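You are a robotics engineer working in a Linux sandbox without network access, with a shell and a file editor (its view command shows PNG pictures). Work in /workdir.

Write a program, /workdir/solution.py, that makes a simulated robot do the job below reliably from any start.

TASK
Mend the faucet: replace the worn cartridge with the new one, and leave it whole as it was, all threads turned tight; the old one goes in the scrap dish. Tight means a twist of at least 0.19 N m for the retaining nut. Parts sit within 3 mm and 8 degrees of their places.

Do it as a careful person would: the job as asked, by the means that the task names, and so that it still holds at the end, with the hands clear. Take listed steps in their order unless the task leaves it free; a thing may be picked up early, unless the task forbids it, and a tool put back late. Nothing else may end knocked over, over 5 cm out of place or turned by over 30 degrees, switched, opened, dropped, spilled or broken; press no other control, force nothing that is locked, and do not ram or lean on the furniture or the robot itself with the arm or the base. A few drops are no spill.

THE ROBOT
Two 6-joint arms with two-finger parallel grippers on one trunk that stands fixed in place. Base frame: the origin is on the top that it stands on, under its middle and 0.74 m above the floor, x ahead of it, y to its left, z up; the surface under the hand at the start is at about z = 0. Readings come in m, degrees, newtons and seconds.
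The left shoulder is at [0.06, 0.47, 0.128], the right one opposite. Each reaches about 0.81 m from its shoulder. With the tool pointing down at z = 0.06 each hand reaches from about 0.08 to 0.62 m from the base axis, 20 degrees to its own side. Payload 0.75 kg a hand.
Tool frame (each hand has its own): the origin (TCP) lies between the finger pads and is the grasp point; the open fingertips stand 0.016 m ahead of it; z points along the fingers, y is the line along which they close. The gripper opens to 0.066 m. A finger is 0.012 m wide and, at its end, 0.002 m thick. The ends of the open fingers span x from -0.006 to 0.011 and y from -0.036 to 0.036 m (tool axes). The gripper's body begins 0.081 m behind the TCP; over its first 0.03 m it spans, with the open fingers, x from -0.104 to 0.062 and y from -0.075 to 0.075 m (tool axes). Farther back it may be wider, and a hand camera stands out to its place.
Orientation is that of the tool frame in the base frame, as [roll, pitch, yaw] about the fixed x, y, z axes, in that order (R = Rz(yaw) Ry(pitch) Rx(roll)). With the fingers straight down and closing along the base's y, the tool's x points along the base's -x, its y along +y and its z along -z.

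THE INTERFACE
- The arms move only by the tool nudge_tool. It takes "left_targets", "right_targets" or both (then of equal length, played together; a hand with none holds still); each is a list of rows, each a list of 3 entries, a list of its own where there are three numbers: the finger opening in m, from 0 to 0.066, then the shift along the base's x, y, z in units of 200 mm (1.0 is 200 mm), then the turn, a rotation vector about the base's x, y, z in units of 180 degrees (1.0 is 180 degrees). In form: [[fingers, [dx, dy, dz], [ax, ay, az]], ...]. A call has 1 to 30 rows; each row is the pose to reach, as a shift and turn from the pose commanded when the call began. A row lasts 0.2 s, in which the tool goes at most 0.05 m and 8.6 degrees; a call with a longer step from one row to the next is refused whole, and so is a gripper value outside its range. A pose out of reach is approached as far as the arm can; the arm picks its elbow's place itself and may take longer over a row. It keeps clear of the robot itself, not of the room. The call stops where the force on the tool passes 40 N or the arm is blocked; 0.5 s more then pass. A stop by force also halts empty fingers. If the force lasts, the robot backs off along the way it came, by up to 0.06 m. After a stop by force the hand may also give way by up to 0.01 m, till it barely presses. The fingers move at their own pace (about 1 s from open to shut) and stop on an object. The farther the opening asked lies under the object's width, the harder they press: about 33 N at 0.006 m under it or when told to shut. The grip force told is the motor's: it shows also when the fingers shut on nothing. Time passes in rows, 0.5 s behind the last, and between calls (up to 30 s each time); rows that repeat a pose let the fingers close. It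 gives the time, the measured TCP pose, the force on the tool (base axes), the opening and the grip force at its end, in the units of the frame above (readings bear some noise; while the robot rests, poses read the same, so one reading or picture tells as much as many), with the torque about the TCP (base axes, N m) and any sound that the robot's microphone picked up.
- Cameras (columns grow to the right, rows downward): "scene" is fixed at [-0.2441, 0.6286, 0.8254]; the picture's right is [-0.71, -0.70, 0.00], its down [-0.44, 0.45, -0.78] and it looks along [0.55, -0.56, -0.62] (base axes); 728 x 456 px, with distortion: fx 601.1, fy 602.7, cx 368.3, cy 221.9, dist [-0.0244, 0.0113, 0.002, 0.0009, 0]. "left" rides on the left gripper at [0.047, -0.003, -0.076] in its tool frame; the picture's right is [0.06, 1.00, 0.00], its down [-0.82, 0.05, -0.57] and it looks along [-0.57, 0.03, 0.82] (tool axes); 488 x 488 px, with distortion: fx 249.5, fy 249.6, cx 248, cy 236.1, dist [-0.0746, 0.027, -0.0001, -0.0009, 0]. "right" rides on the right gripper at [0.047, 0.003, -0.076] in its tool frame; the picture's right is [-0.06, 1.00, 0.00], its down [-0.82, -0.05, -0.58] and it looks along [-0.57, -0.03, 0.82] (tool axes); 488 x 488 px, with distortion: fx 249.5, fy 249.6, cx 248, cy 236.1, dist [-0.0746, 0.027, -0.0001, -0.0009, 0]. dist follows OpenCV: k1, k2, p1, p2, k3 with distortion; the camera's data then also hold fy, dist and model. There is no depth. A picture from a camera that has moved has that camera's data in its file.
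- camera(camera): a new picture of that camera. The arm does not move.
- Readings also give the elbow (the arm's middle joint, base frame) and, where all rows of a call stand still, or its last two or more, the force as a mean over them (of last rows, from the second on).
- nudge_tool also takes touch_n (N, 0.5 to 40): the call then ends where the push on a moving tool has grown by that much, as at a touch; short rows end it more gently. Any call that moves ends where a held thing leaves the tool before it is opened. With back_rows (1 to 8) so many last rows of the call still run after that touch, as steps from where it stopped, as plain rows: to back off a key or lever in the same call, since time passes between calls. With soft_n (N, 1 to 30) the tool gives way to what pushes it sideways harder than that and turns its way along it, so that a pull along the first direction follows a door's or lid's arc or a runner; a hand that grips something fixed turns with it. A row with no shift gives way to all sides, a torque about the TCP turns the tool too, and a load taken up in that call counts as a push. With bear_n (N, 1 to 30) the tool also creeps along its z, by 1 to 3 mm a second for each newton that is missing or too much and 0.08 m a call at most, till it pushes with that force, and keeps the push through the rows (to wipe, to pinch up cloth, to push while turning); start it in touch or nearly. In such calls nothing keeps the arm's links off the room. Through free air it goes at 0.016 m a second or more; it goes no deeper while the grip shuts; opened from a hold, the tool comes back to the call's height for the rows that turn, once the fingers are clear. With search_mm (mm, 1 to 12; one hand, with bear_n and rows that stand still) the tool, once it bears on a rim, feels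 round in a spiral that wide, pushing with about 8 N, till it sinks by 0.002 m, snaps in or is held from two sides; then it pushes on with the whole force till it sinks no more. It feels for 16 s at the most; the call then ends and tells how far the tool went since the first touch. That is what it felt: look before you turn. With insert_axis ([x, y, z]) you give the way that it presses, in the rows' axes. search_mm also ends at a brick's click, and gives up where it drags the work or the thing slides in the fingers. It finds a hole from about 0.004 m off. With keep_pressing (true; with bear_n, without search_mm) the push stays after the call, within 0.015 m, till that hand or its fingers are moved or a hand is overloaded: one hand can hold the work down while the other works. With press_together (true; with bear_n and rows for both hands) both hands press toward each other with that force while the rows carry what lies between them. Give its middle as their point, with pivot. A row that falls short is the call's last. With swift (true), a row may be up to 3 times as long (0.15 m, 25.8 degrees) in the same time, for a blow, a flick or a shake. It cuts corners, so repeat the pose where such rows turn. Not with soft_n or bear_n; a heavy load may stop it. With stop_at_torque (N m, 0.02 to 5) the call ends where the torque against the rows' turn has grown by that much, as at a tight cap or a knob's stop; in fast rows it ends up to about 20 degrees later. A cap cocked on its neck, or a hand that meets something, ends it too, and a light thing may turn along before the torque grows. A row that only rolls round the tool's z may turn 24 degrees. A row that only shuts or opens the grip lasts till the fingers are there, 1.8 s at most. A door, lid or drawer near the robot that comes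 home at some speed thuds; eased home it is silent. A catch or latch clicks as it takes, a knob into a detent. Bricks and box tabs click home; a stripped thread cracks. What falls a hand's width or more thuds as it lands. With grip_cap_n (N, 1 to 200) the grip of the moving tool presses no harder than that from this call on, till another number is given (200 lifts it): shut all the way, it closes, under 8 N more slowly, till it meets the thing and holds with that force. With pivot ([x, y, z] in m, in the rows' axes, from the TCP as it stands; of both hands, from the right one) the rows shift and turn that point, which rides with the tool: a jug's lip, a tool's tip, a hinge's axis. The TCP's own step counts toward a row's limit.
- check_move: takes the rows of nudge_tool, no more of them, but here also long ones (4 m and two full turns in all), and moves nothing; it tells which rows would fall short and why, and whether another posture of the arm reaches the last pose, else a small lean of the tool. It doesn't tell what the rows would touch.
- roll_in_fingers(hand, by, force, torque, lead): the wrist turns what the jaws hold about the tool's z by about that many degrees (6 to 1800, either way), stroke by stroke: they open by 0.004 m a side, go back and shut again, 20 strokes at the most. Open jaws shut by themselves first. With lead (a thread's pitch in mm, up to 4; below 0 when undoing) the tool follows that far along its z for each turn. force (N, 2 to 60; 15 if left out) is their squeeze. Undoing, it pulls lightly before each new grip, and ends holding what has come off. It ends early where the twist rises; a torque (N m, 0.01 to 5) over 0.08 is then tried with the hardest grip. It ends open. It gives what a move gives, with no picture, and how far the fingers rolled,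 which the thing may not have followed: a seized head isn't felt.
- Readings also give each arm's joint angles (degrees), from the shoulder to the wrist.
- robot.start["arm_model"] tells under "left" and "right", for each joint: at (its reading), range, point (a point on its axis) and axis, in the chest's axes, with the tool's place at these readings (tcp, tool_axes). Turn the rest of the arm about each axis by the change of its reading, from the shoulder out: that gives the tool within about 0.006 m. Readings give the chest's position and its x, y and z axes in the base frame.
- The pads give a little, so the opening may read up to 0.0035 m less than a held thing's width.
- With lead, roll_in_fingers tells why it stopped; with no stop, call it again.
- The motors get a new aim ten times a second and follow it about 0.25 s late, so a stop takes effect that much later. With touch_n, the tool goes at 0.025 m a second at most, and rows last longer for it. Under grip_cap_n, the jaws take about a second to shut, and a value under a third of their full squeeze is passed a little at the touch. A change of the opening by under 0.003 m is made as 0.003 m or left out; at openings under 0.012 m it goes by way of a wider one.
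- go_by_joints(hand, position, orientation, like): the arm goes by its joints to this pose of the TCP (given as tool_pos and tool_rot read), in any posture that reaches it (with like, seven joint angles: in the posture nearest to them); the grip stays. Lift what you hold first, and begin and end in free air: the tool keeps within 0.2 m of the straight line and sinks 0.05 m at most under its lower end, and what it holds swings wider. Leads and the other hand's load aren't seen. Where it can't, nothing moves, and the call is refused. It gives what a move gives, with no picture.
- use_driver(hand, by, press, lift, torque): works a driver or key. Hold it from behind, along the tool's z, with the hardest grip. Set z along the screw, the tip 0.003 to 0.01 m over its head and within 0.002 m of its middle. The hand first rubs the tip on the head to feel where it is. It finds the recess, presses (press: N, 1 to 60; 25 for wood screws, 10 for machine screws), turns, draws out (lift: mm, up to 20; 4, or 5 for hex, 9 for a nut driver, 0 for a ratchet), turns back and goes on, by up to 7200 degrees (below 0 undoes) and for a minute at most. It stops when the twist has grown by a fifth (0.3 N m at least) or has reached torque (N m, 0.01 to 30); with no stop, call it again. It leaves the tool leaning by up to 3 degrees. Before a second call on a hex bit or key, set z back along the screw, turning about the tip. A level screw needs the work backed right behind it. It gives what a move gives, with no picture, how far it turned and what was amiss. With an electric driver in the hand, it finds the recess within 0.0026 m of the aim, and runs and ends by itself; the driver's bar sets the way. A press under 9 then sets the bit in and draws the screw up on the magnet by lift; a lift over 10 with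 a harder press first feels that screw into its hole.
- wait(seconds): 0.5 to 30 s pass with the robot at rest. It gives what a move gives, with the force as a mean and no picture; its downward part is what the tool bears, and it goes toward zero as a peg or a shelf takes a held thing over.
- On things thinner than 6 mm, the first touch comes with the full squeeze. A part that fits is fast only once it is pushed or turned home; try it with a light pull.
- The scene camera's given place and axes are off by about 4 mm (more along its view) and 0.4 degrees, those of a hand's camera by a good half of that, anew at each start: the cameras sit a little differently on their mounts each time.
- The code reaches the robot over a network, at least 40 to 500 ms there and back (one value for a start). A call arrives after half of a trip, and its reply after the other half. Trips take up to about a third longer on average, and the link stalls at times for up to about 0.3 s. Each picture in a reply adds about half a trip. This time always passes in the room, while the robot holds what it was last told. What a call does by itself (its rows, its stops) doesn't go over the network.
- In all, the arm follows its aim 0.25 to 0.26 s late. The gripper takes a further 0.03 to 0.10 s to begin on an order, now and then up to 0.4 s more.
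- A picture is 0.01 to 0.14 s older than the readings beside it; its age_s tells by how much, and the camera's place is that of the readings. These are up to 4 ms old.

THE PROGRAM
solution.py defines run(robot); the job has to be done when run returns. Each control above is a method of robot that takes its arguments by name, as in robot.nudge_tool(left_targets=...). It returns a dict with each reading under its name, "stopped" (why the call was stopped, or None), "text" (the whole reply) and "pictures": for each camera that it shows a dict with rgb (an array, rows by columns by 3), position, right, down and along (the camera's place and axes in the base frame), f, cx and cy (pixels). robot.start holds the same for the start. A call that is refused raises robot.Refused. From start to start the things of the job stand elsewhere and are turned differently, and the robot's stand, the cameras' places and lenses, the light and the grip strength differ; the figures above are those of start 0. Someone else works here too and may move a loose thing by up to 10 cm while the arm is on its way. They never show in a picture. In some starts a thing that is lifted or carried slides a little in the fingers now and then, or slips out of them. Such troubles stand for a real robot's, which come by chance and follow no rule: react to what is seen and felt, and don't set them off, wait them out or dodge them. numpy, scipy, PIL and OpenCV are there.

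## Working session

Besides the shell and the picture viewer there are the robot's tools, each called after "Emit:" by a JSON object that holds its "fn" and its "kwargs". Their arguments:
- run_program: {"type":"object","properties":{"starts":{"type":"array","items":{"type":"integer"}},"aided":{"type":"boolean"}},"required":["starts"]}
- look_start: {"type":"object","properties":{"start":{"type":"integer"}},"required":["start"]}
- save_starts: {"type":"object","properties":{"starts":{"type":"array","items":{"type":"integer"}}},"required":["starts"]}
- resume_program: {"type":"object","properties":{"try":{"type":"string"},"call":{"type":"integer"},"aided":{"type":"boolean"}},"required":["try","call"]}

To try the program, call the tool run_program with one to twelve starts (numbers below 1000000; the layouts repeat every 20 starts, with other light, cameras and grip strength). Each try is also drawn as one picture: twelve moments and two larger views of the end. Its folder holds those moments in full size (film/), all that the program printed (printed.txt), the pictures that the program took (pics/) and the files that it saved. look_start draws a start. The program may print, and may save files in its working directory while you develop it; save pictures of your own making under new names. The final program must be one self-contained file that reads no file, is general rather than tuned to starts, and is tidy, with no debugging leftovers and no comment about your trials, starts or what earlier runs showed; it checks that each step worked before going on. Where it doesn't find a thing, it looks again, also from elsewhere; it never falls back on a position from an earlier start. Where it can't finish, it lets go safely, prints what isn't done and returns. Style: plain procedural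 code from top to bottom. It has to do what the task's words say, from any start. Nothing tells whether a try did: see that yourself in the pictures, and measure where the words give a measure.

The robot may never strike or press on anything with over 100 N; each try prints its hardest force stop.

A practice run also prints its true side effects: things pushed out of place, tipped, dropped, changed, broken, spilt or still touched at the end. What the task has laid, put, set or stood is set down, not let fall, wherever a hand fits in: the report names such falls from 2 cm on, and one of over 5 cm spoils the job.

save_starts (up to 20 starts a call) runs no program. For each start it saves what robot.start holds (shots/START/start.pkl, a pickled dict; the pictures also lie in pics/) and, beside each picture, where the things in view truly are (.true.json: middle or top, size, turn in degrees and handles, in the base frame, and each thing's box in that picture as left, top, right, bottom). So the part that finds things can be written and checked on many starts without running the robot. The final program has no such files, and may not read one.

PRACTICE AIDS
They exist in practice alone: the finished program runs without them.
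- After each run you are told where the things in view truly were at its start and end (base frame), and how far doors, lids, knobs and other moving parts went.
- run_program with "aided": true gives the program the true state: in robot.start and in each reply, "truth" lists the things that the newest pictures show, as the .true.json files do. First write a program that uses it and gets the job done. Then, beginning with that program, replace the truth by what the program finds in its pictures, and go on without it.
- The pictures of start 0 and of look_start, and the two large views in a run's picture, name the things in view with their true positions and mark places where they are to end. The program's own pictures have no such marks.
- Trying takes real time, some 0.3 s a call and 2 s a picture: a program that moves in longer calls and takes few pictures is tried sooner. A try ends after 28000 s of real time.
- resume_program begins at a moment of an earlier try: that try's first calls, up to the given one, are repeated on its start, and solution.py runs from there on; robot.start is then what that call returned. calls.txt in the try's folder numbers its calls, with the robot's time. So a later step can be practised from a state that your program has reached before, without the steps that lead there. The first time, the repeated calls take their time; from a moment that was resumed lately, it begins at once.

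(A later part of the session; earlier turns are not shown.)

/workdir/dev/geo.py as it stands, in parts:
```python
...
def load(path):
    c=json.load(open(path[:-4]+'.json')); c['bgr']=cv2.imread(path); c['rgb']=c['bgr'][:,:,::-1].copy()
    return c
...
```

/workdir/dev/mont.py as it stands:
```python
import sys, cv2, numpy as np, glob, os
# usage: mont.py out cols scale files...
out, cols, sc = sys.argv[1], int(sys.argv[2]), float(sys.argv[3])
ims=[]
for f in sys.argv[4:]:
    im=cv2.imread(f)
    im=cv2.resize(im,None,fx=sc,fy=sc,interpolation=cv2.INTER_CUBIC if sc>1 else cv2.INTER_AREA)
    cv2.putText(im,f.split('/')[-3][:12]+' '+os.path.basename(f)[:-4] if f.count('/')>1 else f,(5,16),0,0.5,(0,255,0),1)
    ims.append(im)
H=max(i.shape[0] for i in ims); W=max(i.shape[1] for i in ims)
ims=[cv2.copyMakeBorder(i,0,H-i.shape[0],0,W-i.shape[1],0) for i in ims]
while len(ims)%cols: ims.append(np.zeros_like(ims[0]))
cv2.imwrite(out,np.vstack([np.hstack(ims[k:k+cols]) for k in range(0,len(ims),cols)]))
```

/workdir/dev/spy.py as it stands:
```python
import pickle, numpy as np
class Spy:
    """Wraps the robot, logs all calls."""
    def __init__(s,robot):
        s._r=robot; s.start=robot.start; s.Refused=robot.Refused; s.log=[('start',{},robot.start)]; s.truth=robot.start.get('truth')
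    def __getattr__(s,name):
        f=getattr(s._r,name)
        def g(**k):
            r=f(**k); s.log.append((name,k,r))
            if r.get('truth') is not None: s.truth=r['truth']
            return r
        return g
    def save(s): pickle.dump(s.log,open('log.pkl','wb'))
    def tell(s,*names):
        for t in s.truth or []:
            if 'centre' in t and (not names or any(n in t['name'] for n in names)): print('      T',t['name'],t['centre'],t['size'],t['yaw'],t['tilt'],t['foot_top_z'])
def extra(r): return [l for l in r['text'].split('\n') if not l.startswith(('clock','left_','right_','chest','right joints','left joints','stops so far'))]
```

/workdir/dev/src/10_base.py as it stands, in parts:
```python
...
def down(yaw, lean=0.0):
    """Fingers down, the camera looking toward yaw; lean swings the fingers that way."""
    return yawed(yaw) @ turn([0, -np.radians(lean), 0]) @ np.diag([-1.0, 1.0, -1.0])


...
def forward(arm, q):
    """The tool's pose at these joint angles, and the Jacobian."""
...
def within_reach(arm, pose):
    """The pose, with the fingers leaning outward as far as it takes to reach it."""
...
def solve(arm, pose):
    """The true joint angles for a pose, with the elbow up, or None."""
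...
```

```bash
cd /workdir; ls; ls dev dev/src; cat dev/src/10_base.py
```

```text
dev
pics
runs
shots
solution.py
start0
v
dev:
__pycache__
core.py
crop.py
exp.py
fitarm.py
geo.py
hand.pkl
hist.py
l0.pkl
lab.py
lay.py
mont.py
ortho.py
s0.pkl
s1.pkl
sfm.py
spy.py
src
t1.py
tcal.py
tmp.pkl
track.py
track2.py
track3.py
track4.py
vis.py

dev/src:
10_base.py
"""Replaces the faucet's worn cartridge with the new one.

Each hand first calibrates its arm from its own pictures. The right hand takes the faucet apart
and puts it together again; the left one brings the new cartridge into the right one's reach.
Things are found by matching their edges in the hand cameras' pictures. Lengths are in metres.
"""
import cv2
import numpy as np
from scipy.optimize import least_squares
from scipy.spatial.transform import Rotation

UP = np.array([0.0, 0.0, 1.0])
JOINTS = [0, 1, 3, 4, 5, 6]                              # the readings that belong to real joints
BAND = np.radians([0.30, 0.48, 0.45, 0.09, 0.12, 0.28])  # how far friction lets each joint trail
GIVE = np.radians([0.30, 0.24, 0.24, 0.0, 0.0, 0.0])     # how far each joint yields to one N m
WRIST = 0.2                                              # from the TCP back to the wrist
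REACH = 0.59                                             # from the shoulder to the wrist, at most
OPEN = 0.066


# ---------------------------------------------------------------- poses: (rotation matrix, place)

def turn(vector):
    return cv2.Rodrigues(np.asarray(vector, float))[0]


def turn_between(new, old):
    return Rotation.from_matrix(new @ old.T).as_rotvec()


def yawed(yaw):
    return turn(UP * np.radians(yaw))


def yaw_of(rot):
    return np.degrees(np.arctan2(rot[1, 0], rot[0, 0]))


def down(yaw, lean=0.0):
    """Fingers down, the camera looking toward yaw; lean swings the fingers that way."""
    return yawed(yaw) @ turn([0, -np.radians(lean), 0]) @ np.diag([-1.0, 1.0, -1.0])


def chain(outer, inner):
    return outer[0] @ inner[0], outer[1] + outer[0] @ inner[1]


def undo(pose):
    return pose[0].T, -pose[0].T @ pose[1]


def raised(pose, height):
    return pose[0], pose[1] + UP * height


def square_up(matrix):
    u, _, v = np.linalg.svd(matrix)
    return u @ v


# ---------------------------------------------------------------- the arm's geometry

def read_pose(reply, hand):
    rot = Rotation.from_euler("xyz", reply[hand + "_tool_rot"], degrees=True).as_matrix()
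    return rot, np.array(reply[hand + "_tool_pos"], float)


def camera_pose(picture):
    axes = np.array([picture["right"], picture["down"], picture["along"]]).T
    return square_up(axes), np.array(picture["position"], float)


def make_arm(robot, hand):
    """All that is known of one arm and of what it has seen, in its own calibrated frame."""
    start = robot.start
    model, chest = start["arm_model"][hand], np.array(start["chest position"])
    axes = np.array(model["axis"])[JOINTS]
    arm = dict(robot=robot, hand=hand, axes=axes / np.linalg.norm(axes, axis=1, keepdims=True),
               points=np.array(model["point"])[JOINTS] + chest, at=np.radians(model["at"])[JOINTS],
               limits=np.radians(model["range"])[JOINTS], tcp=np.array(model["tcp"]) + chest,
               tool=square_up(np.array(model["tool_axes"]).T),
               camera=chain(undo(read_pose(start, hand)), camera_pose(start["pictures"][hand])),
               offset=np.zeros(6), mount=np.zeros(6), sag=np.zeros(6), table=0.0,
               opening=OPEN, push=0.0, held=None, things={})
    note(arm, start)
    arm["aim"] = arm["q"] + sag(arm, arm["q"])
    return arm


def forward(arm, q):
    """The tool's pose at these joint angles, and the Jacobian."""
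    rot, pos, axes, points = np.eye(3), np.zeros(3), [], []
    for axis, point, angle in zip(arm["axes"], arm["points"], q - arm["at"]):
        axes.append(rot @ axis)
        points.append(rot @ point + pos)
        rot = rot @ turn(axis * angle)
        pos = points[-1] - rot @ point
    tcp = rot @ arm["tcp"] + pos
    return rot @ arm["tool"], tcp, np.vstack([np.cross(axes, tcp - np.array(points)).T, np.array(axes).T])


def inverse(arm, pose, q):
    """Joint angles near q that give the pose, or None."""
    for _ in range(60):
        rot, pos, jacobian = forward(arm, q)
        miss = np.r_[pose[1] - pos, turn_between(pose[0], rot)]
        if np.abs(miss).max() < 1e-6:
            return q
        step = np.linalg.solve(jacobian.T @ jacobian + 1e-6 * np.eye(6), jacobian.T @ miss)
        q = q + step / max(1.0, np.abs(step).max() / 0.4)
    return None


def stretch(arm, rot, pos):
    """The wrist's distance from the shoulder."""
    return np.linalg.norm(pos - WRIST * rot[..., 2] - arm["points"][1], axis=-1)


def within_reach(arm, pose):
    """The pose, with the fingers leaning outward as far as it takes to reach it."""
    rot, pos = pose
    side = np.cross(pos - arm["points"][0], UP)
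    for _ in range(60):
        if stretch(arm, rot, pos) <= REACH + 0.005:
            break
        rot = turn(side / np.linalg.norm(side) * 0.015) @ rot
    return rot, pos


def solve(arm, pose):
    """The true joint angles for a pose, with the elbow up, or None."""
    way = pose[1] - WRIST * pose[0][:, 2] - arm["points"][0]
    q = np.array([np.arctan2(way[1], way[0]), 0.2, 1.4, 0.0, 1.5, 0.0])
    rot = forward(arm, q)[0]
    q[5] = np.radians(yaw_of(rot.T @ pose[0])) * np.sign(arm["axes"][5] @ arm["tool"][:, 2])
    q = inverse(arm, pose, q)
    if q is None:
        return None
    q[5] = (q[5] + np.pi) % (2 * np.pi) - np.pi
    return q if (abs(q - arm["limits"].mean(1)) < np.ptp(arm["limits"], axis=1) / 2 - 0.1).all() else None


def note(arm, reply):
    """Keeps a reply; the pose in it is read more finely than the joints."""
    q = np.radians(reply[arm["hand"] + "_joint angles"])[JOINTS]
    exact = inverse(arm, read_pose(reply, arm["hand"]), q)
    arm["reply"], arm["q"] = reply, q if exact is None else exact
    return reply


def reading(arm, name):
    return arm["reply"][arm["hand"] + "_" + name]


def tool(arm):
    return forward(arm, arm["q"] + arm["offset"])[:2]


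# ---------------------------------------------------------------- moving

def sag(arm, q):
    """How far the command has to lead the joints to bear the arm's weight."""
    reach = np.hypot(*(forward(arm, q)[1] - arm["points"][0])[:2])
    return arm["sag"] + np.radians([0, -0.65 - 3.5 * (reach - 0.33), -0.45, 0, 0, 0])


def play(arm, path, free=True, push=0.0, hold=0, **options):
    """Runs through true joint angles, each led by its friction, pushing down with push newtons.

    In free air, what the joints still miss corrects the sag. Tells whether the path was run whole.
    """
    for first in range(0, len(path), 26):
        part = [q - arm["offset"] for q in path[first:first + 26]]
        start, (rot0, pos0, jacobian), rows = arm["q"], forward(arm, arm["aim"]), []
        leads = BAND * np.clip(np.gradient([start] + part, axis=0)[1:] * len(part) / np.radians(0.1), -1, 1)
        for q, lead, force in zip(part, leads, np.linspace(arm["push"], push, len(part) + 1)[1:]):
            aim = q + sag(arm, q) + lead - GIVE * jacobian[2] * force
            rot, pos, _ = forward(arm, aim)
            rows.append(np.r_[(pos - pos0) / 0.2, turn_between(rot, rot0) / np.pi])
        lead_in = int(max(np.linalg.norm(rows[0][:3]) / 0.23, np.linalg.norm(rows[0][3:]) / 0.045))
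        rows = [rows[0] * (i + 1) / (lead_in + 1) for i in range(lead_in)] + rows + rows[-1:] * hold
        targets = [[arm["opening"], row[:3].tolist(), row[3:].tolist()] for row in rows]
        if note(arm, arm["robot"].nudge_tool(**{arm["hand"] + "_targets": targets}, **options))["stopped"]:
            arm["aim"], arm["push"] = arm["q"], 0.0
            return False
        arm["aim"], arm["push"] = aim, push
        if free:
            went, slack = arm["q"] - start, aim - arm["q"] - sag(arm, arm["q"])
            slid = (went * lead > 0) & (abs(went) > np.radians(0.15))
            arm["sag"] = arm["sag"] + np.where(slid, 0.4 * (slack - lead), 0.7 * (slack - np.clip(slack, -BAND, BAND)))
    return True


def move(arm, pose, step=0.02, **options):
    """Moves the tool along a straight line, step metres a row."""
    rot0, pos0 = tool(arm)
    spin = turn_between(pose[0], rot0)
    count = int(max(np.linalg.norm(pose[1] - pos0) / step, np.linalg.norm(spin) / np.radians(6))) + 1
    path = [arm["q"] + arm["offset"]]
    for part in np.arange(1, count + 1) / count:
        path.append(inverse(arm, within_reach(arm, (turn(spin * part) @ rot0, pos0 + (pose[1] - pos0) * part)), path[-1]))
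        if path[-1] is None:
            raise RuntimeError("a place is out of the %s arm's reach" % arm["hand"])
    return play(arm, path[1:], **options)


def sweep(arm, start, end):
    """Evenly spaced joint angles from start to end, near enough to each other for rows."""
    poses = [forward(arm, q) for q in np.linspace(start, end, 9)]
    pace = max(max(np.linalg.norm(b[1] - a[1]) / 0.03, np.linalg.norm(turn_between(b[0], a[0])) / np.radians(7))
               for a, b in zip(poses, poses[1:]))
    return list(np.linspace(start, end, int(8 * pace) + 2)[1:])


def settle(arm, pose, within=0.0008):
    """Works the tool onto a nearby pose; joints that would only stick are left alone."""
    weight = np.array([1, 1, 0.5, 0.05, 0.05, 0.05])
    for _ in range(5):
        q = arm["q"] + arm["offset"]
        rot, pos, jacobian = forward(arm, q)
        miss = np.r_[pose[1] - pos, turn_between(pose[0], rot)]
        if np.linalg.norm(miss[:2]) < within and abs(miss[2]) < 2 * within and np.linalg.norm(miss[3:]) < 20 * within:
            return
        if np.linalg.norm(miss[:3]) > 0.008 or np.linalg.norm(miss[3:]) > 0.05:
            return
        loose = abs(np.linalg.solve(jacobian, miss)) > np.radians([0.2, 0.3, 0.35, 0, 0, 0.4])
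        q[loose] += np.linalg.lstsq(jacobian[:, loose] * weight[:, None], miss * weight, rcond=None)[0]
        play(arm, [q], hold=1)


def fingers(arm, opening):
    """Opens or shuts the fingers and tells their width."""
    arm["opening"] = opening
    note(arm, arm["robot"].nudge_tool(**{arm["hand"] + "_targets": [[opening, [0, 0, 0], [0, 0, 0]]] * 3}))
    return reading(arm, "width")


# ---------------------------------------------------------------- pictures and calibration

def look(arm):
    picture = arm["robot"].camera(camera=arm["hand"])["pictures"][arm["hand"]]
    exact = inverse(arm, chain(camera_pose(picture), undo(arm["camera"])), arm["q"])
    view = dict(rgb=picture["rgb"], q=arm["q"] if exact is None else exact,
                dist=np.array(picture.get("dist", np.zeros(5)), float),
                lens=np.array([[picture["f"], 0, picture["cx"]], [0, picture.get("fy", picture["f"]), picture["cy"]], [0, 0, 1]]))
    view["rot"], view["pos"] = true_camera(arm, view["q"])
    return view


def true_camera(arm, q):
    rot, pos = arm["camera"]
    return chain(forward(arm, q + arm["offset"]), (rot @ turn(arm["mount"][:3]), pos + arm["mount"][3:]))


def project(view, points):
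    local = (points - view["pos"]) @ view["rot"]
    k1, k2, p1, p2, k3 = view["dist"]
    depth = np.maximum(local[..., 2], 1e-3)
    x, y = local[..., 0] / depth, local[..., 1] / depth
    r = np.minimum(x * x + y * y, 3.0)
    gain = 1 + r * (k1 + r * (k2 + r * k3))
    flat = np.stack([x * gain + 2 * p1 * x * y + p2 * (r + 2 * x * x), y * gain + 2 * p2 * x * y + p1 * (r + 2 * y * y)], -1)
    return flat * view["lens"].diagonal()[:2] + view["lens"][:2, 2]


def camera_rays(view, pixels):
    pixels = np.asarray(pixels, float).reshape(-1, 1, 2)
    flat = cv2.undistortPointsIter(pixels, view["lens"], view["dist"], None, None, (3, 20, 1e-8)).reshape(-1, 2)
    rays = np.c_[flat, np.ones(len(flat))]
    return rays / np.linalg.norm(rays, axis=1, keepdims=True)


def match_views(views):
    """Pairs of rays that show the same spot: first view, second view, first ray, second ray."""
    bright = np.median([view["rgb"].max(2) for view in views], 0)
    no_fingers = cv2.erode((bright > 0.45 * np.percentile(bright, 75)).astype(np.uint8), np.ones((9, 9)))
    sift = cv2.SIFT_create(2000, contrastThreshold=0.01, enable_precise_upscale=True)
    found, pairs = [], []
    for view in views:
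        spots, codes = sift.detectAndCompute(cv2.cvtColor(view["rgb"], cv2.COLOR_RGB2GRAY), no_fingers)
        found.append((camera_rays(view, [spot.pt for spot in spots]), np.sqrt(codes / codes.sum(1, keepdims=True))))
    for i, (rays_a, codes_a) in enumerate(found):
        for j, (rays_b, codes_b) in enumerate(found[:i]):
            gap = np.sqrt(np.maximum(2 - 2 * codes_a @ codes_b.T, 0))
            best, two = gap.argmin(1), np.partition(gap, 1, axis=1)
            a = np.flatnonzero((two[:, 0] < 0.75 * two[:, 1]) & (gap.argmin(0)[best] == np.arange(len(best))))
            pairs.append(np.c_[np.full(len(a), i), np.full(len(a), j), rays_a[a], rays_b[best[a]]])
    pairs = np.vstack(pairs)
    return pairs[:, 0].astype(int), pairs[:, 1].astype(int), pairs[:, 2:5], pairs[:, 5:]


def calibrate(arm, views):
    """Fits the joints' offsets, the camera's mount and the table's height to overlapping views."""
    first, second, rays_a, rays_b = match_views(views)

    def misses(x):
        arm["offset"], arm["mount"], arm["table"] = np.r_[0, x[:5]], x[5:11], x[11]
        rot, pos = map(np.array, zip(*[true_camera(arm, view["q"]) for view in views]))
        a, b = np.einsum("nij,nj->ni", rot[first], rays_a), np.einsum("nij,nj->ni", rot[second], rays_b)
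        base = pos[second] - pos[first]
        plane_a, plane_b = np.cross(base, a), np.cross(base, b)
        across = (plane_a * b).sum(1) / np.sqrt((plane_a ** 2).sum(1) + (plane_b ** 2).sum(1))
        spot = pos[first] + a * (x[11] - pos[first, 2:]) / np.minimum(a[:, 2:], -0.05) - pos[second]
        along = (np.cross(b, spot) * plane_b).sum(1) / np.linalg.norm(spot, axis=1) / np.linalg.norm(plane_b, axis=1)
        return 250 * across, 180 * along, np.maximum(a[:, 2], b[:, 2]) < -0.5

    spread = np.r_[np.radians([0.7, 0.7, 4, 0.7, 4, 0.25, 0.25, 0.25]), 0.002, 0.002, 0.002, 0.01]
    x = np.zeros(12)
    for scale, flat in [(4, 0), (2, 0), (1, 0), (0.5, 0), (0.4, 4), (0.4, 2), (0.4, 1), (0.3, 0.6), (0.3, 0.4), (0.3, 0.4)]:
        across, along, steep = misses(x)
        weight = 1 / (1 + (across / scale) ** 2 / 4)
        on_table = steep * weight / (1 + (along / flat) ** 2 / 4) / flat if flat else 0 * weight

        def cost(y):
            across, along, _ = misses(y * spread)
            return np.r_[across * weight / scale / 2, along * on_table / 2, y]

        x = least_squares(cost, x / spread, max_nfev=4).x * spread
    across, along, steep = misses(x)
    for view in views:
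        view["rot"], view["pos"] = true_camera(arm, view["q"])
    return int((abs(across) < 0.7).sum()), int((steep & (abs(across) < 0.7) & (abs(along) < 0.8)).sum())
```

```bash
cd /workdir; cat solution.py; cat dev/vis.py; ls runs | tail -15; cat runs/022_start0/calls.txt | cut -c1-260 | head -80
```

```text
import sys,pickle; sys.path.insert(0,'/workdir/dev')
from spy import *
exec(open('/workdir/dev/src/10_base.py').read())
np.set_printoptions(precision=2,suppress=True,linewidth=200)
def go(arm,x,y,z,yaw,lean):
    q=solve(arm,within_reach(arm,(down(yaw,lean),np.array([x,y,z])))); ok=play(arm,sweep(arm,arm['q']+arm['offset'],q))
    if not ok: print('stopped',arm['reply']['stopped'])
def run(robot):
    robot=Spy(robot); R=make_arm(robot,'right'); L=make_arm(robot,'left'); out={}; T={}
    go(L,0.27,0.42,0.28,0,0)
    for arm,poses in ((R,[(0.28,-0.36,0.27,-30,-10),(0.2,-0.3,0.27,20,10),(0.3,-0.2,0.27,0,0),(0.27,-0.06,0.25,10,10),(0.18,-0.06,0.25,60,-10),(0.17,-0.17,0.25,90,10),(0.3,-0.1,0.25,140,-10),(0.34,-0.27,0.25,100,-15),(0.3,-0.3,0.15,50,0),(0.22,-0.33,0.14,-10,10),(0.27,-0.42,0.28,0,0)]),
                      (L,[(0.28,0.3,0.26,0,-15),(0.2,0.28,0.24,-40,10),(0.3,0.2,0.26,-60,-15),(0.24,0.16,0.25,-100,0),(0.32,0.3,0.18,-130,-10),(0.25,0.3,0.16,-70,10),(0.2,0.3,0.15,-10,0)])):
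        V=[]
        for p in poses:
            go(arm,*p); V.append(look(arm))
            for t in robot.truth:
                if 'centre' in t: T[t['name']]=t
        print(calibrate(arm,V),np.degrees(arm['offset']),arm['mount'][3:]*1000,'table %.1f'%(arm['table']*1000))
        out[arm['hand']]=(dict(arm,robot=None,reply=None),V)
    pickle.dump((out,T),open('survey.pkl','wb'))
from core import *


def circle(radius, z, count=48):
    """Edge samples: a point and the edge's direction in each row."""
    a = np.arange(count) * 2 * np.pi / count
    return np.c_[radius * np.cos(a), radius * np.sin(a), np.full(count, z), -np.sin(a), np.cos(a), 0 * a]


def stroke(start, end, count=6):
    way = np.subtract(end, start)
    return np.c_[start + np.outer((np.arange(count) + 0.5) / count, way), np.tile(way / np.linalg.norm(way), (count, 1))]


def rectangle(x, y, z, count=6):
    corners = np.array([[x, y, z], [-x, y, z], [-x, -y, z], [x, -y, z]])
    return np.vstack([stroke(corners[i - 1], corners[i], count) for i in range(4)])


def edges(view, blur):
    """Edge strength against its surroundings, as a vector of twice the edge's angle."""
    if blur not in view:
        image = cv2.GaussianBlur(np.sqrt(view["rgb"].astype(np.float32) + 6), (0, 0), blur)
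        gx, gy = cv2.Sobel(image, -1, 1, 0), cv2.Sobel(image, -1, 0, 1)
        twice = np.dstack([(gy * gy - gx * gx).sum(2), -2 * (gx * gy).sum(2)])
        strength = np.sqrt(np.linalg.norm(twice, axis=2)) + 1e-6
        view[blur] = twice / (strength * (cv2.GaussianBlur(strength, (0, 0), 2 * blur + 1) + 1.0 / blur))[..., None]
    return view[blur]


def sample(image, pixels):
    pixels = pixels.astype(np.float32)
    return cv2.remap(image, pixels[..., 0], pixels[..., 1], cv2.INTER_LINEAR)


def agreement(views, model, rots, places, blur):
    """How well the model's edges lie on the pictures' edges, for many poses at once."""
    points = model[:, :3] @ np.swapaxes(rots, -1, -2) + places[:, None]
    ahead = points + 0.0005 * model[:, 3:] @ np.swapaxes(rots, -1, -2)
    total = 0
    for view in views:
        pixels = project(view, points)
        dx, dy = np.moveaxis(project(view, ahead) - pixels, -1, 0)
        seen = sample(edges(view, blur), pixels)
        total = total + ((seen[..., 0] * (dx * dx - dy * dy) + seen[..., 1] * 2 * dx * dy) / (dx * dx + dy * dy + 1e-9)).mean(1)
    return total / len(views)


def fit(views, model, rot, pos, spread, axes=np.eye(3), blurs=(2.0, 2.0, 1.2, 1.2, 0.7, 0.7, 0.7, 0.7)):
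    """The best pose near the given one. spread: the likely shift along and turn about the axes."""
    rng = np.random.default_rng(0)
    mean, shape = np.zeros(6), np.eye(6)
    for blur in blurs:
        draws = mean + rng.normal(size=(300, 6)) @ shape
        steps = draws * spread
        rots = Rotation.from_rotvec(steps[:, 3:] @ axes.T).as_matrix() @ rot
        places = pos + steps[:, :3] @ axes.T
        scores = agreement(views, model, rots, places, blur)
        best = np.argsort(0.004 * (draws ** 2 * (np.array(spread) > 0)).sum(1) - scores)[:20]
        mean, shape = draws[best].mean(0), 1.2 * np.linalg.cholesky(np.cov(draws[best].T) + 1e-4 * np.eye(6)).T
    return rots[best[0]], places[best[0]], scores[best[0]]


MODELS = dict(
    ring=np.vstack([circle(0.0194, 0.008), circle(0.0125, 0.0075, 32)]),
    nut=np.vstack([circle(0.0255, 0.0325), circle(0.0127, 0.032, 32)]),
    shroud=np.vstack([circle(0.0295, 0.033), circle(0.0135, 0.032, 32)]),
    cartridge=np.vstack([circle(0.0175, 0.040), circle(0.012, 0.0585, 32), rectangle(0.006, 0.004, 0.084)]),
    handle=np.vstack([circle(0.013, 0.028), circle(0.0158, 0.0245, 16), stroke([-0.0725, 0.008, 0.0358], [-0.0725, -0.008, 0.0358])]
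                     + [stroke([-0.02, side * 0.008, 0.0268], [-0.0725, side * 0.008, 0.0358], 14) for side in (1, -1)]
                     + [circle(0.002, 0.0282, 8) + [0, side * 0.00295, 0, 0, 0, 0] for side in (1, -1)]),
    socket=np.vstack([circle(0.0215, 0.128), circle(0.018, 0.128)]))


def yawed(yaw):
    return turn(UP * np.radians(yaw))


def yaw_of(rot):
    return np.degrees(np.arctan2(rot[1, 0], rot[0, 0]))
017_start0
018_start0
019_start0
020_start0
021_start0
022_start0
022_start1
022_start2
022_start3
022_start4
022_start5
022_start6
022_start7
022_start8
022_start9
1 1.8 s nudge_tool
2 3.8 s nudge_tool
3 4.3 s camera
4 7.0 s nudge_tool
5 7.5 s camera
6 9.7 s nudge_tool
7 10.3 s camera
8 12.7 s nudge_tool
9 13.2 s camera
10 16.1 s nudge_tool
11 16.6 s camera
12 19.0 s nudge_tool
13 19.5 s camera
14 22.4 s nudge_tool
15 23.0 s camera
16 25.6 s nudge_tool
17 26.1 s camera
18 29.1 s nudge_tool
19 29.7 s camera
20 32.8 s nudge_tool
21 33.2 s camera
22 35.7 s nudge_tool
23 36.1 s camera
24 40.9 s nudge_tool
25 41.4 s camera
26 44.0 s nudge_tool
27 44.5 s camera
28 46.7 s nudge_tool
29 47.1 s camera
30 49.7 s nudge_tool
31 50.2 s camera
32 52.8 s nudge_tool
33 53.3 s camera
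34 56.5 s nudge_tool
35 57.0 s camera
36 60.0 s nudge_tool
37 60.5 s camera
```

```bash
cd /workdir; cat runs/022_start0/printed.txt; ls runs/022_start0 runs/022_start0/film; cat dev/spy.py; cat dev/lay.py; cat dev/ortho.py
```

```text
stopped stopped in row 8 (right hand): the arm was blocked (upper arm on something outside); the commanded pose is now the measured one
stopped stopped in row 9 (right hand): the arm was blocked (upper arm on something outside); the commanded pose is now the measured one
(765, 428) [ 0.    0.41 -0.54 -3.39 -0.18 -3.23] [-0.89 -2.44  0.2 ] table 0.4
(456, 169) [ 0.    0.1  -0.45 -1.2   0.46 -2.34] [ 0.25  0.03 -1.98] table 0.5
runs/022_start0:
calls.txt
film
film.png
pics
printed.txt
solution.py
survey.pkl

runs/022_start0/film:
00_0s.png
01_7s.png
02_13s.png
03_19s.png
04_26s.png
05_33s.png
06_33s.png
07_41s.png
08_47s.png
09_53s.png
10_60s.png
11_61s.png
import pickle, numpy as np
class Spy:
    """Wraps the robot, logs all calls."""
    def __init__(s,robot):
        s._r=robot; s.start=robot.start; s.Refused=robot.Refused; s.log=[('start',{},robot.start)]; s.truth=robot.start.get('truth')
    def __getattr__(s,name):
        f=getattr(s._r,name)
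        def g(**k):
            r=f(**k); s.log.append((name,k,r))
            if r.get('truth') is not None: s.truth=r['truth']
            return r
        return g
    def save(s): pickle.dump(s.log,open('log.pkl','wb'))
    def tell(s,*names):
        for t in s.truth or []:
            if 'centre' in t and (not names or any(n in t['name'] for n in names)): print('      T',t['name'],t['centre'],t['size'],t['yaw'],t['tilt'],t['foot_top_z'])
def extra(r): return [l for l in r['text'].split('\n') if not l.startswith(('clock','left_','right_','chest','right joints','left joints','stops so far'))]
import json,glob,pickle,numpy as np,cv2
def layout(s):
    T={}
    for f in glob.glob('/workdir/shots/%d/pics/*.true.json'%s):
        for t in json.load(open(f))['things']:
            if 'centre' in t: T[t['name']]=t
    return T
if __name__=='__main__':
    ims=[]
    for s in range(20):
        T=layout(s); im=np.full((260,390,3),255,np.uint8); P=lambda x,y:(int(195-y*380),int(240-x*380))
        st=pickle.load(open('/workdir/shots/%d/start.pkl'%s,'rb'))
        for n,t in T.items():
            a=np.radians(t['yaw']); R=np.array([[np.cos(a),-np.sin(a)],[np.sin(a),np.cos(a)]]); c=np.array([[1,1],[1,-1],[-1,-1],[-1,1]])*np.array(t['size'][:2])/2@R.T+t['centre'][:2]
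            cv2.polylines(im,[np.array([P(*q) for q in c])],True,(0,0,0))
        cv2.circle(im,P(0,0),19,(90,90,90),-1)
        for h,sg in (('right',-1),('left',1)):
            cv2.circle(im,P(0.06,0.47*sg),38,(90,90,90),-1); cv2.circle(im,P(*st[h+'_tool_pos'][:2]),4,(0,160,0),-1)
        cv2.circle(im,P(0.06,-0.47),int(0.57*380),(255,0,0),1); cv2.circle(im,P(0.06,0.47),int(0.69*380),(0,0,255),1)
        cv2.putText(im,str(s),(5,16),0,0.6,(255,0,0),2); cv2.rectangle(im,(0,0),(389,259),(200,200,200)); ims.append(im)
        l=T.get('faucet leaflet'); print(s,l and (l['centre'],l['size'],l['yaw']),T['faucet body']['size'],T.get('scrap dish',{}).get('size'),np.round(st['left_tool_pos'],2),np.round(st['right_tool_pos'],2),[n for n in T if n not in('faucet leaflet','faucet body','scrap dish','new cartridge','chrome shroud','faucet handle')])
    cv2.imwrite('/workdir/v/a.png',np.vstack([np.hstack(ims[k:k+4]) for k in range(0,20,4)]))
import sys,glob,pickle; sys.path.insert(0,'/workdir/dev')
from exp import *
def views_of(run,arm):
    log=pickle.load(open(glob.glob('/workdir/runs/%s*/log.pkl'%run)[0],'rb')); out=[]; last=None
    for name,k,r in log:
        if arm['hand']+'_joint angles' in r: last=r
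        if name=='camera' and k['camera']==arm['hand']:
            v=make_view(arm,r['pictures'][arm['hand']],last); v['truth']=r.get('truth'); v['tool']=forward(arm,v['q']+arm['offset']); out.append(v)
    return out
def plan(view,c,z,half=0.04,px=0.0002,rot=np.eye(3)):
    g=np.arange(-half,half,px)+px/2; X,Y=np.meshgrid(g,-g)
    P=np.stack([X,Y,0*X],-1)@rot.T+[c[0],c[1],z]
    uv=project(view,P).astype(np.float32)
    return cv2.remap(view['rgb'],uv[...,0],uv[...,1],cv2.INTER_CUBIC)
def gam(im,g=0.6): return (255*(im/255.)**g).astype(np.uint8)
def sheet(ims,cols,out='/workdir/v/a.png'):
    ims=list(ims)
    while len(ims)%cols: ims.append(np.zeros_like(ims[0]))
    cv2.imwrite(out,np.vstack([np.hstack(ims[k:k+cols]) for k in range(0,len(ims),cols)])[...,::-1])
def ringscore(views,c,r,z):
    a=np.linspace(0,2*np.pi,90,endpoint=False); d=np.c_[np.cos(a),np.sin(a),0*a]; s=0
    for v in views:
        im=v.setdefault('f32',np.sqrt(v['rgb'].astype(np.float32)))
        S=[]
        for e in (-0.0003,0.0003):
            uv=project(v,d*(r+e)+[c[0],c[1],z]).astype(np.float32)
            S.append(cv2.remap(im,uv[None,:,0],uv[None,:,1],cv2.INTER_CUBIC)[0])
        g=np.linalg.norm(S[1]-S[0],axis=1); s+=np.mean(g/(g+1.5))
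    return s/len(views)
def fitring(views,c,r,z):
    from scipy.optimize import minimize
    best=None
    for k in range(12):
        x0=np.r_[c[:2],r,z]*1000+np.random.randn(4)*[0.6,0.6,0.4,1]*(k>0)
        o=minimize(lambda x:-ringscore(views,x[:2]/1000,x[2]/1000,x[3]/1000),x0,method='Nelder-Mead',options=dict(initial_simplex=x0+np.vstack([np.zeros(4),np.eye(4)*0.5]),xatol=0.02,fatol=1e-4))
        if best is None or o.fun<best.fun: best=o
    return best.x,-best.fun
from vis import *
def draw(view,model,rot,pos,half=70,size=400):
    uv=project(view,model[:,:3]@rot.T+pos); c=(uv.min(0)+uv.max(0))/2; half=max(25,0.7*np.ptp(uv,axis=0).max()); s=size/(2*half)
    im=gam(cv2.warpAffine(view['rgb'],np.array([[s,0,size/2-s*c[0]],[0,s,size/2-s*c[1]]]),(size,size),flags=cv2.INTER_CUBIC),0.7)
    for u in (uv-c)*s+size/2: cv2.circle(im,(int(round(u[0])),int(round(u[1]))),1,(0,255,0),-1)
    return im
def pick(robot,arm,name,g,z,yaw,pyaw=0,yawed_part=False,op=0.066,**k):
    g=np.array(g,float); g[2]=arm['table']; arm['opening']=op; sp=[0.004,0.004,0,0,0,0.3*yawed_part]
    move(robot,arm,down(yaw),g+[0,0,0.22]); move(robot,arm,down(yaw),g+[0,0,z+0.05])
    pr,g,s=fit([look(robot,arm)],MODELS[name],yawed(pyaw),g,sp); print(name,g*1000,yaw_of(pr),s)
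    if yawed_part: yaw=yaw_of(pr)+180
    move(robot,arm,down(yaw),g+[0,0,z],step=0.01); settle(robot,arm,down(yaw),g+[0,0,z],0.001); state(arm,'at')
    grip(robot,arm,0,**k); pr,g,s=fit([look(robot,arm)],MODELS[name],pr,g,np.array(sp)/2); print('held',g*1000,yaw_of(pr),s)
    R,p=tool(arm); held=R.T@pr,R.T@(g-p); print('in hand',held[1]*1000)
    move(robot,arm,R,np.r_[p[:2],0.22],step=0.02)
    R,p=tool(arm); pr,g,s=fit([look(robot,arm)],MODELS[name],R@held[0],p+R@held[1],[0.001,0.001,0.001,0.02,0.02,0.02*yawed_part],R); print('after lift',R.T@(g-p)*1000,np.degrees(turn_between(R.T@pr,held[0])),s)
    return held
def placed(held,yaw,pos):
    R=yawed(yaw)@held[0].T; return R,pos-R@held[1]
def part(arm,held,tag=''):
    R,p=tool(arm); print('   part',tag,(p+R@held[1])*1000,'tilt',np.degrees((R@held[0])[:2,2]),'yaw %.1f'%yaw_of(R@held[0]),'F',reading(arm,'ft_force'),'M',reading(arm,'moment'),'w',reading(arm,'width'),arm['reply']['stopped'],extra(arm['reply']))
```

```bash
cd /workdir; cat > dev/t2.py <<'E'
import sys,pickle; sys.path.insert(0,'/workdir/dev')
exec(open('/workdir/dev/src/10_base.py').read())
np.set_printoptions(precision=3,suppress=True,linewidth=200)
for s in (0,5):
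    out,T=pickle.load(open('runs/022_start%d/survey.pkl'%s,'rb'))
    arm,V=out['right']
    P=[(0.28,-0.36,0.27,-30,-10),(0.2,-0.3,0.27,20,10),(0.3,-0.2,0.27,0,0),(0.27,-0.06,0.25,10,10),(0.18,-0.06,0.25,60,-10),(0.17,-0.17,0.25,90,10),(0.3,-0.1,0.25,140,-10),(0.34,-0.27,0.25,100,-15),(0.3,-0.3,0.15,50,0),(0.22,-0.33,0.14,-10,10),(0.27,-0.42,0.28,0,0)]
    print(np.degrees(arm['limits']).T, arm['points'])
    for p,v in zip(P,V):
        q=solve(arm,within_reach(arm,(down(*p[3:]),np.array(p[:3]))))
        print(p,np.degrees(q).round(0),np.degrees(v['q']).round(0),forward(arm,v['q'])[1])
E
python3 dev/t2.py; python3 dev/mont.py v/a.png 3 0.7 runs/022_start0/film/0[0-8]*.png
```

```text
[[-175. -104.    2. -175. -105. -175.]
 [ 175.   70.  178.  175.  126.  175.]] [[ 0.06  -0.47   0.08 ]
 [ 0.06  -0.47   0.128]
 [ 0.065 -0.47   0.434]
 [ 0.261 -0.451  0.467]
 [ 0.359 -0.442  0.484]
 [ 0.357 -0.442  0.379]]
(0.28, -0.36, 0.27, -30, -10) [ 20. -17. 100.   8. 103.  52.] [ 21. -17. 100.   8. 103.  52.] [ 0.279 -0.36   0.27 ]
(0.2, -0.3, 0.27, 20, 10) [ 56. -31. 111.  -6.  92.  35.] [ 45. -27. 109.  -1.  95.  39.] [ 0.224 -0.313  0.268]
(0.3, -0.2, 0.27, 0, 0) [48.  1. 81.  0. 98. 48.] [48.  0. 81. -0. 98. 48.] [ 0.3   -0.2    0.273]
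(0.27, -0.06, 0.25, 10, 10) [66. 17. 63. -8. 94. 55.] [67. 17. 63. -8. 94. 55.] [ 0.269 -0.06   0.253]
(0.18, -0.06, 0.25, 60, -10) [ 73.  22.  56.   2. 112.  13.] [ 72.  22.  56.   3. 112.  13.] [ 0.182 -0.06   0.251]
(0.17, -0.17, 0.25, 90, 10) [ 68. -14. 101.   4.  83. -23.] [ 67. -13. 101.   5.  84. -23.] [ 0.172 -0.17   0.25 ]
(0.3, -0.1, 0.25, 140, -10) [ 61.  18.  61. -10. 102. -81.] [ 61.  19.  60. -10. 103. -81.] [ 0.301 -0.099  0.251]
(0.34, -0.27, 0.25, 100, -15) [ 43.   2.  85. -13. 101. -59.] [ 42.   2.  85. -13. 101. -60.] [ 0.341 -0.27   0.249]
(0.3, -0.3, 0.15, 50, 0) [ 35. -10. 116.  -0.  74. -15.] [ 35. -11. 117.  -0.  73. -15.] [ 0.299 -0.302  0.149]
(0.22, -0.33, 0.14, -10, 10) [ 49. -29. 135.  -9.  69.  62.] [ 47. -27. 133.  -8.  69.  51.] [ 0.23  -0.326  0.141]
(0.27, -0.42, 0.28, 0, 0) [ 13. -26. 105.   0. 101.  13.] [ 14. -26. 105.  -0. 100.  14.] [ 0.273 -0.418  0.28 ]
[[-175. -104.    2. -175. -105. -175.]
 [ 175.   70.  178.  175.  126.  175.]] [[ 0.06  -0.47   0.08 ]
 [ 0.06  -0.47   0.128]
 [ 0.028 -0.482  0.432]
 [ 0.212 -0.412  0.467]
 [ 0.304 -0.377  0.485]
 [ 0.302 -0.378  0.38 ]]
(0.28, -0.36, 0.27, -30, -10) [ 20. -17. 101.   8. 103.  52.] [ 20. -17. 101.   8. 103.  52.] [ 0.281 -0.36   0.268]
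(0.2, -0.3, 0.27, 20, 10) [ 56. -31. 111.  -6.  92.  35.] [ 56. -31. 111.  -5.  92.  35.] [ 0.199 -0.301  0.27 ]
(0.3, -0.2, 0.27, 0, 0) [48.  1. 81.  0. 98. 48.] [48.  1. 81. -0. 98. 48.] [ 0.299 -0.201  0.27 ]
(0.27, -0.06, 0.25, 10, 10) [66. 17. 64. -8. 94. 55.] [67. 17. 63. -8. 94. 56.] [ 0.268 -0.057  0.252]
(0.18, -0.06, 0.25, 60, -10) [ 73.  22.  56.   2. 112.  13.] [ 73.  22.  56.   2. 112.  13.] [ 0.18 -0.06  0.25]
(0.17, -0.17, 0.25, 90, 10) [ 67. -14. 101.   4.  83. -23.] [ 68. -13. 101.   4.  83. -23.] [ 0.17 -0.17  0.25]
(0.3, -0.1, 0.25, 140, -10) [ 61.  18.  61. -10. 102. -81.] [ 61.  19.  61. -10. 102. -81.] [ 0.3   -0.1    0.251]
(0.34, -0.27, 0.25, 100, -15) [ 43.   2.  85. -13. 101. -59.] [ 43.   2.  84. -13. 101. -59.] [ 0.341 -0.269  0.249]
(0.3, -0.3, 0.15, 50, 0) [ 35. -10. 116.  -0.  74. -15.] [ 35. -10. 116.  -0.  74. -15.] [ 0.299 -0.301  0.15 ]
(0.22, -0.33, 0.14, -10, 10) [ 49. -29. 135.  -9.  69.  62.] [ 49. -30. 136.  -9.  69.  62.] [ 0.219 -0.33   0.139]
(0.27, -0.42, 0.28, 0, 0) [ 13. -26. 105.   0. 101.  13.] [ 13. -26. 106.   0. 101.  14.] [ 0.27  -0.421  0.278]
```

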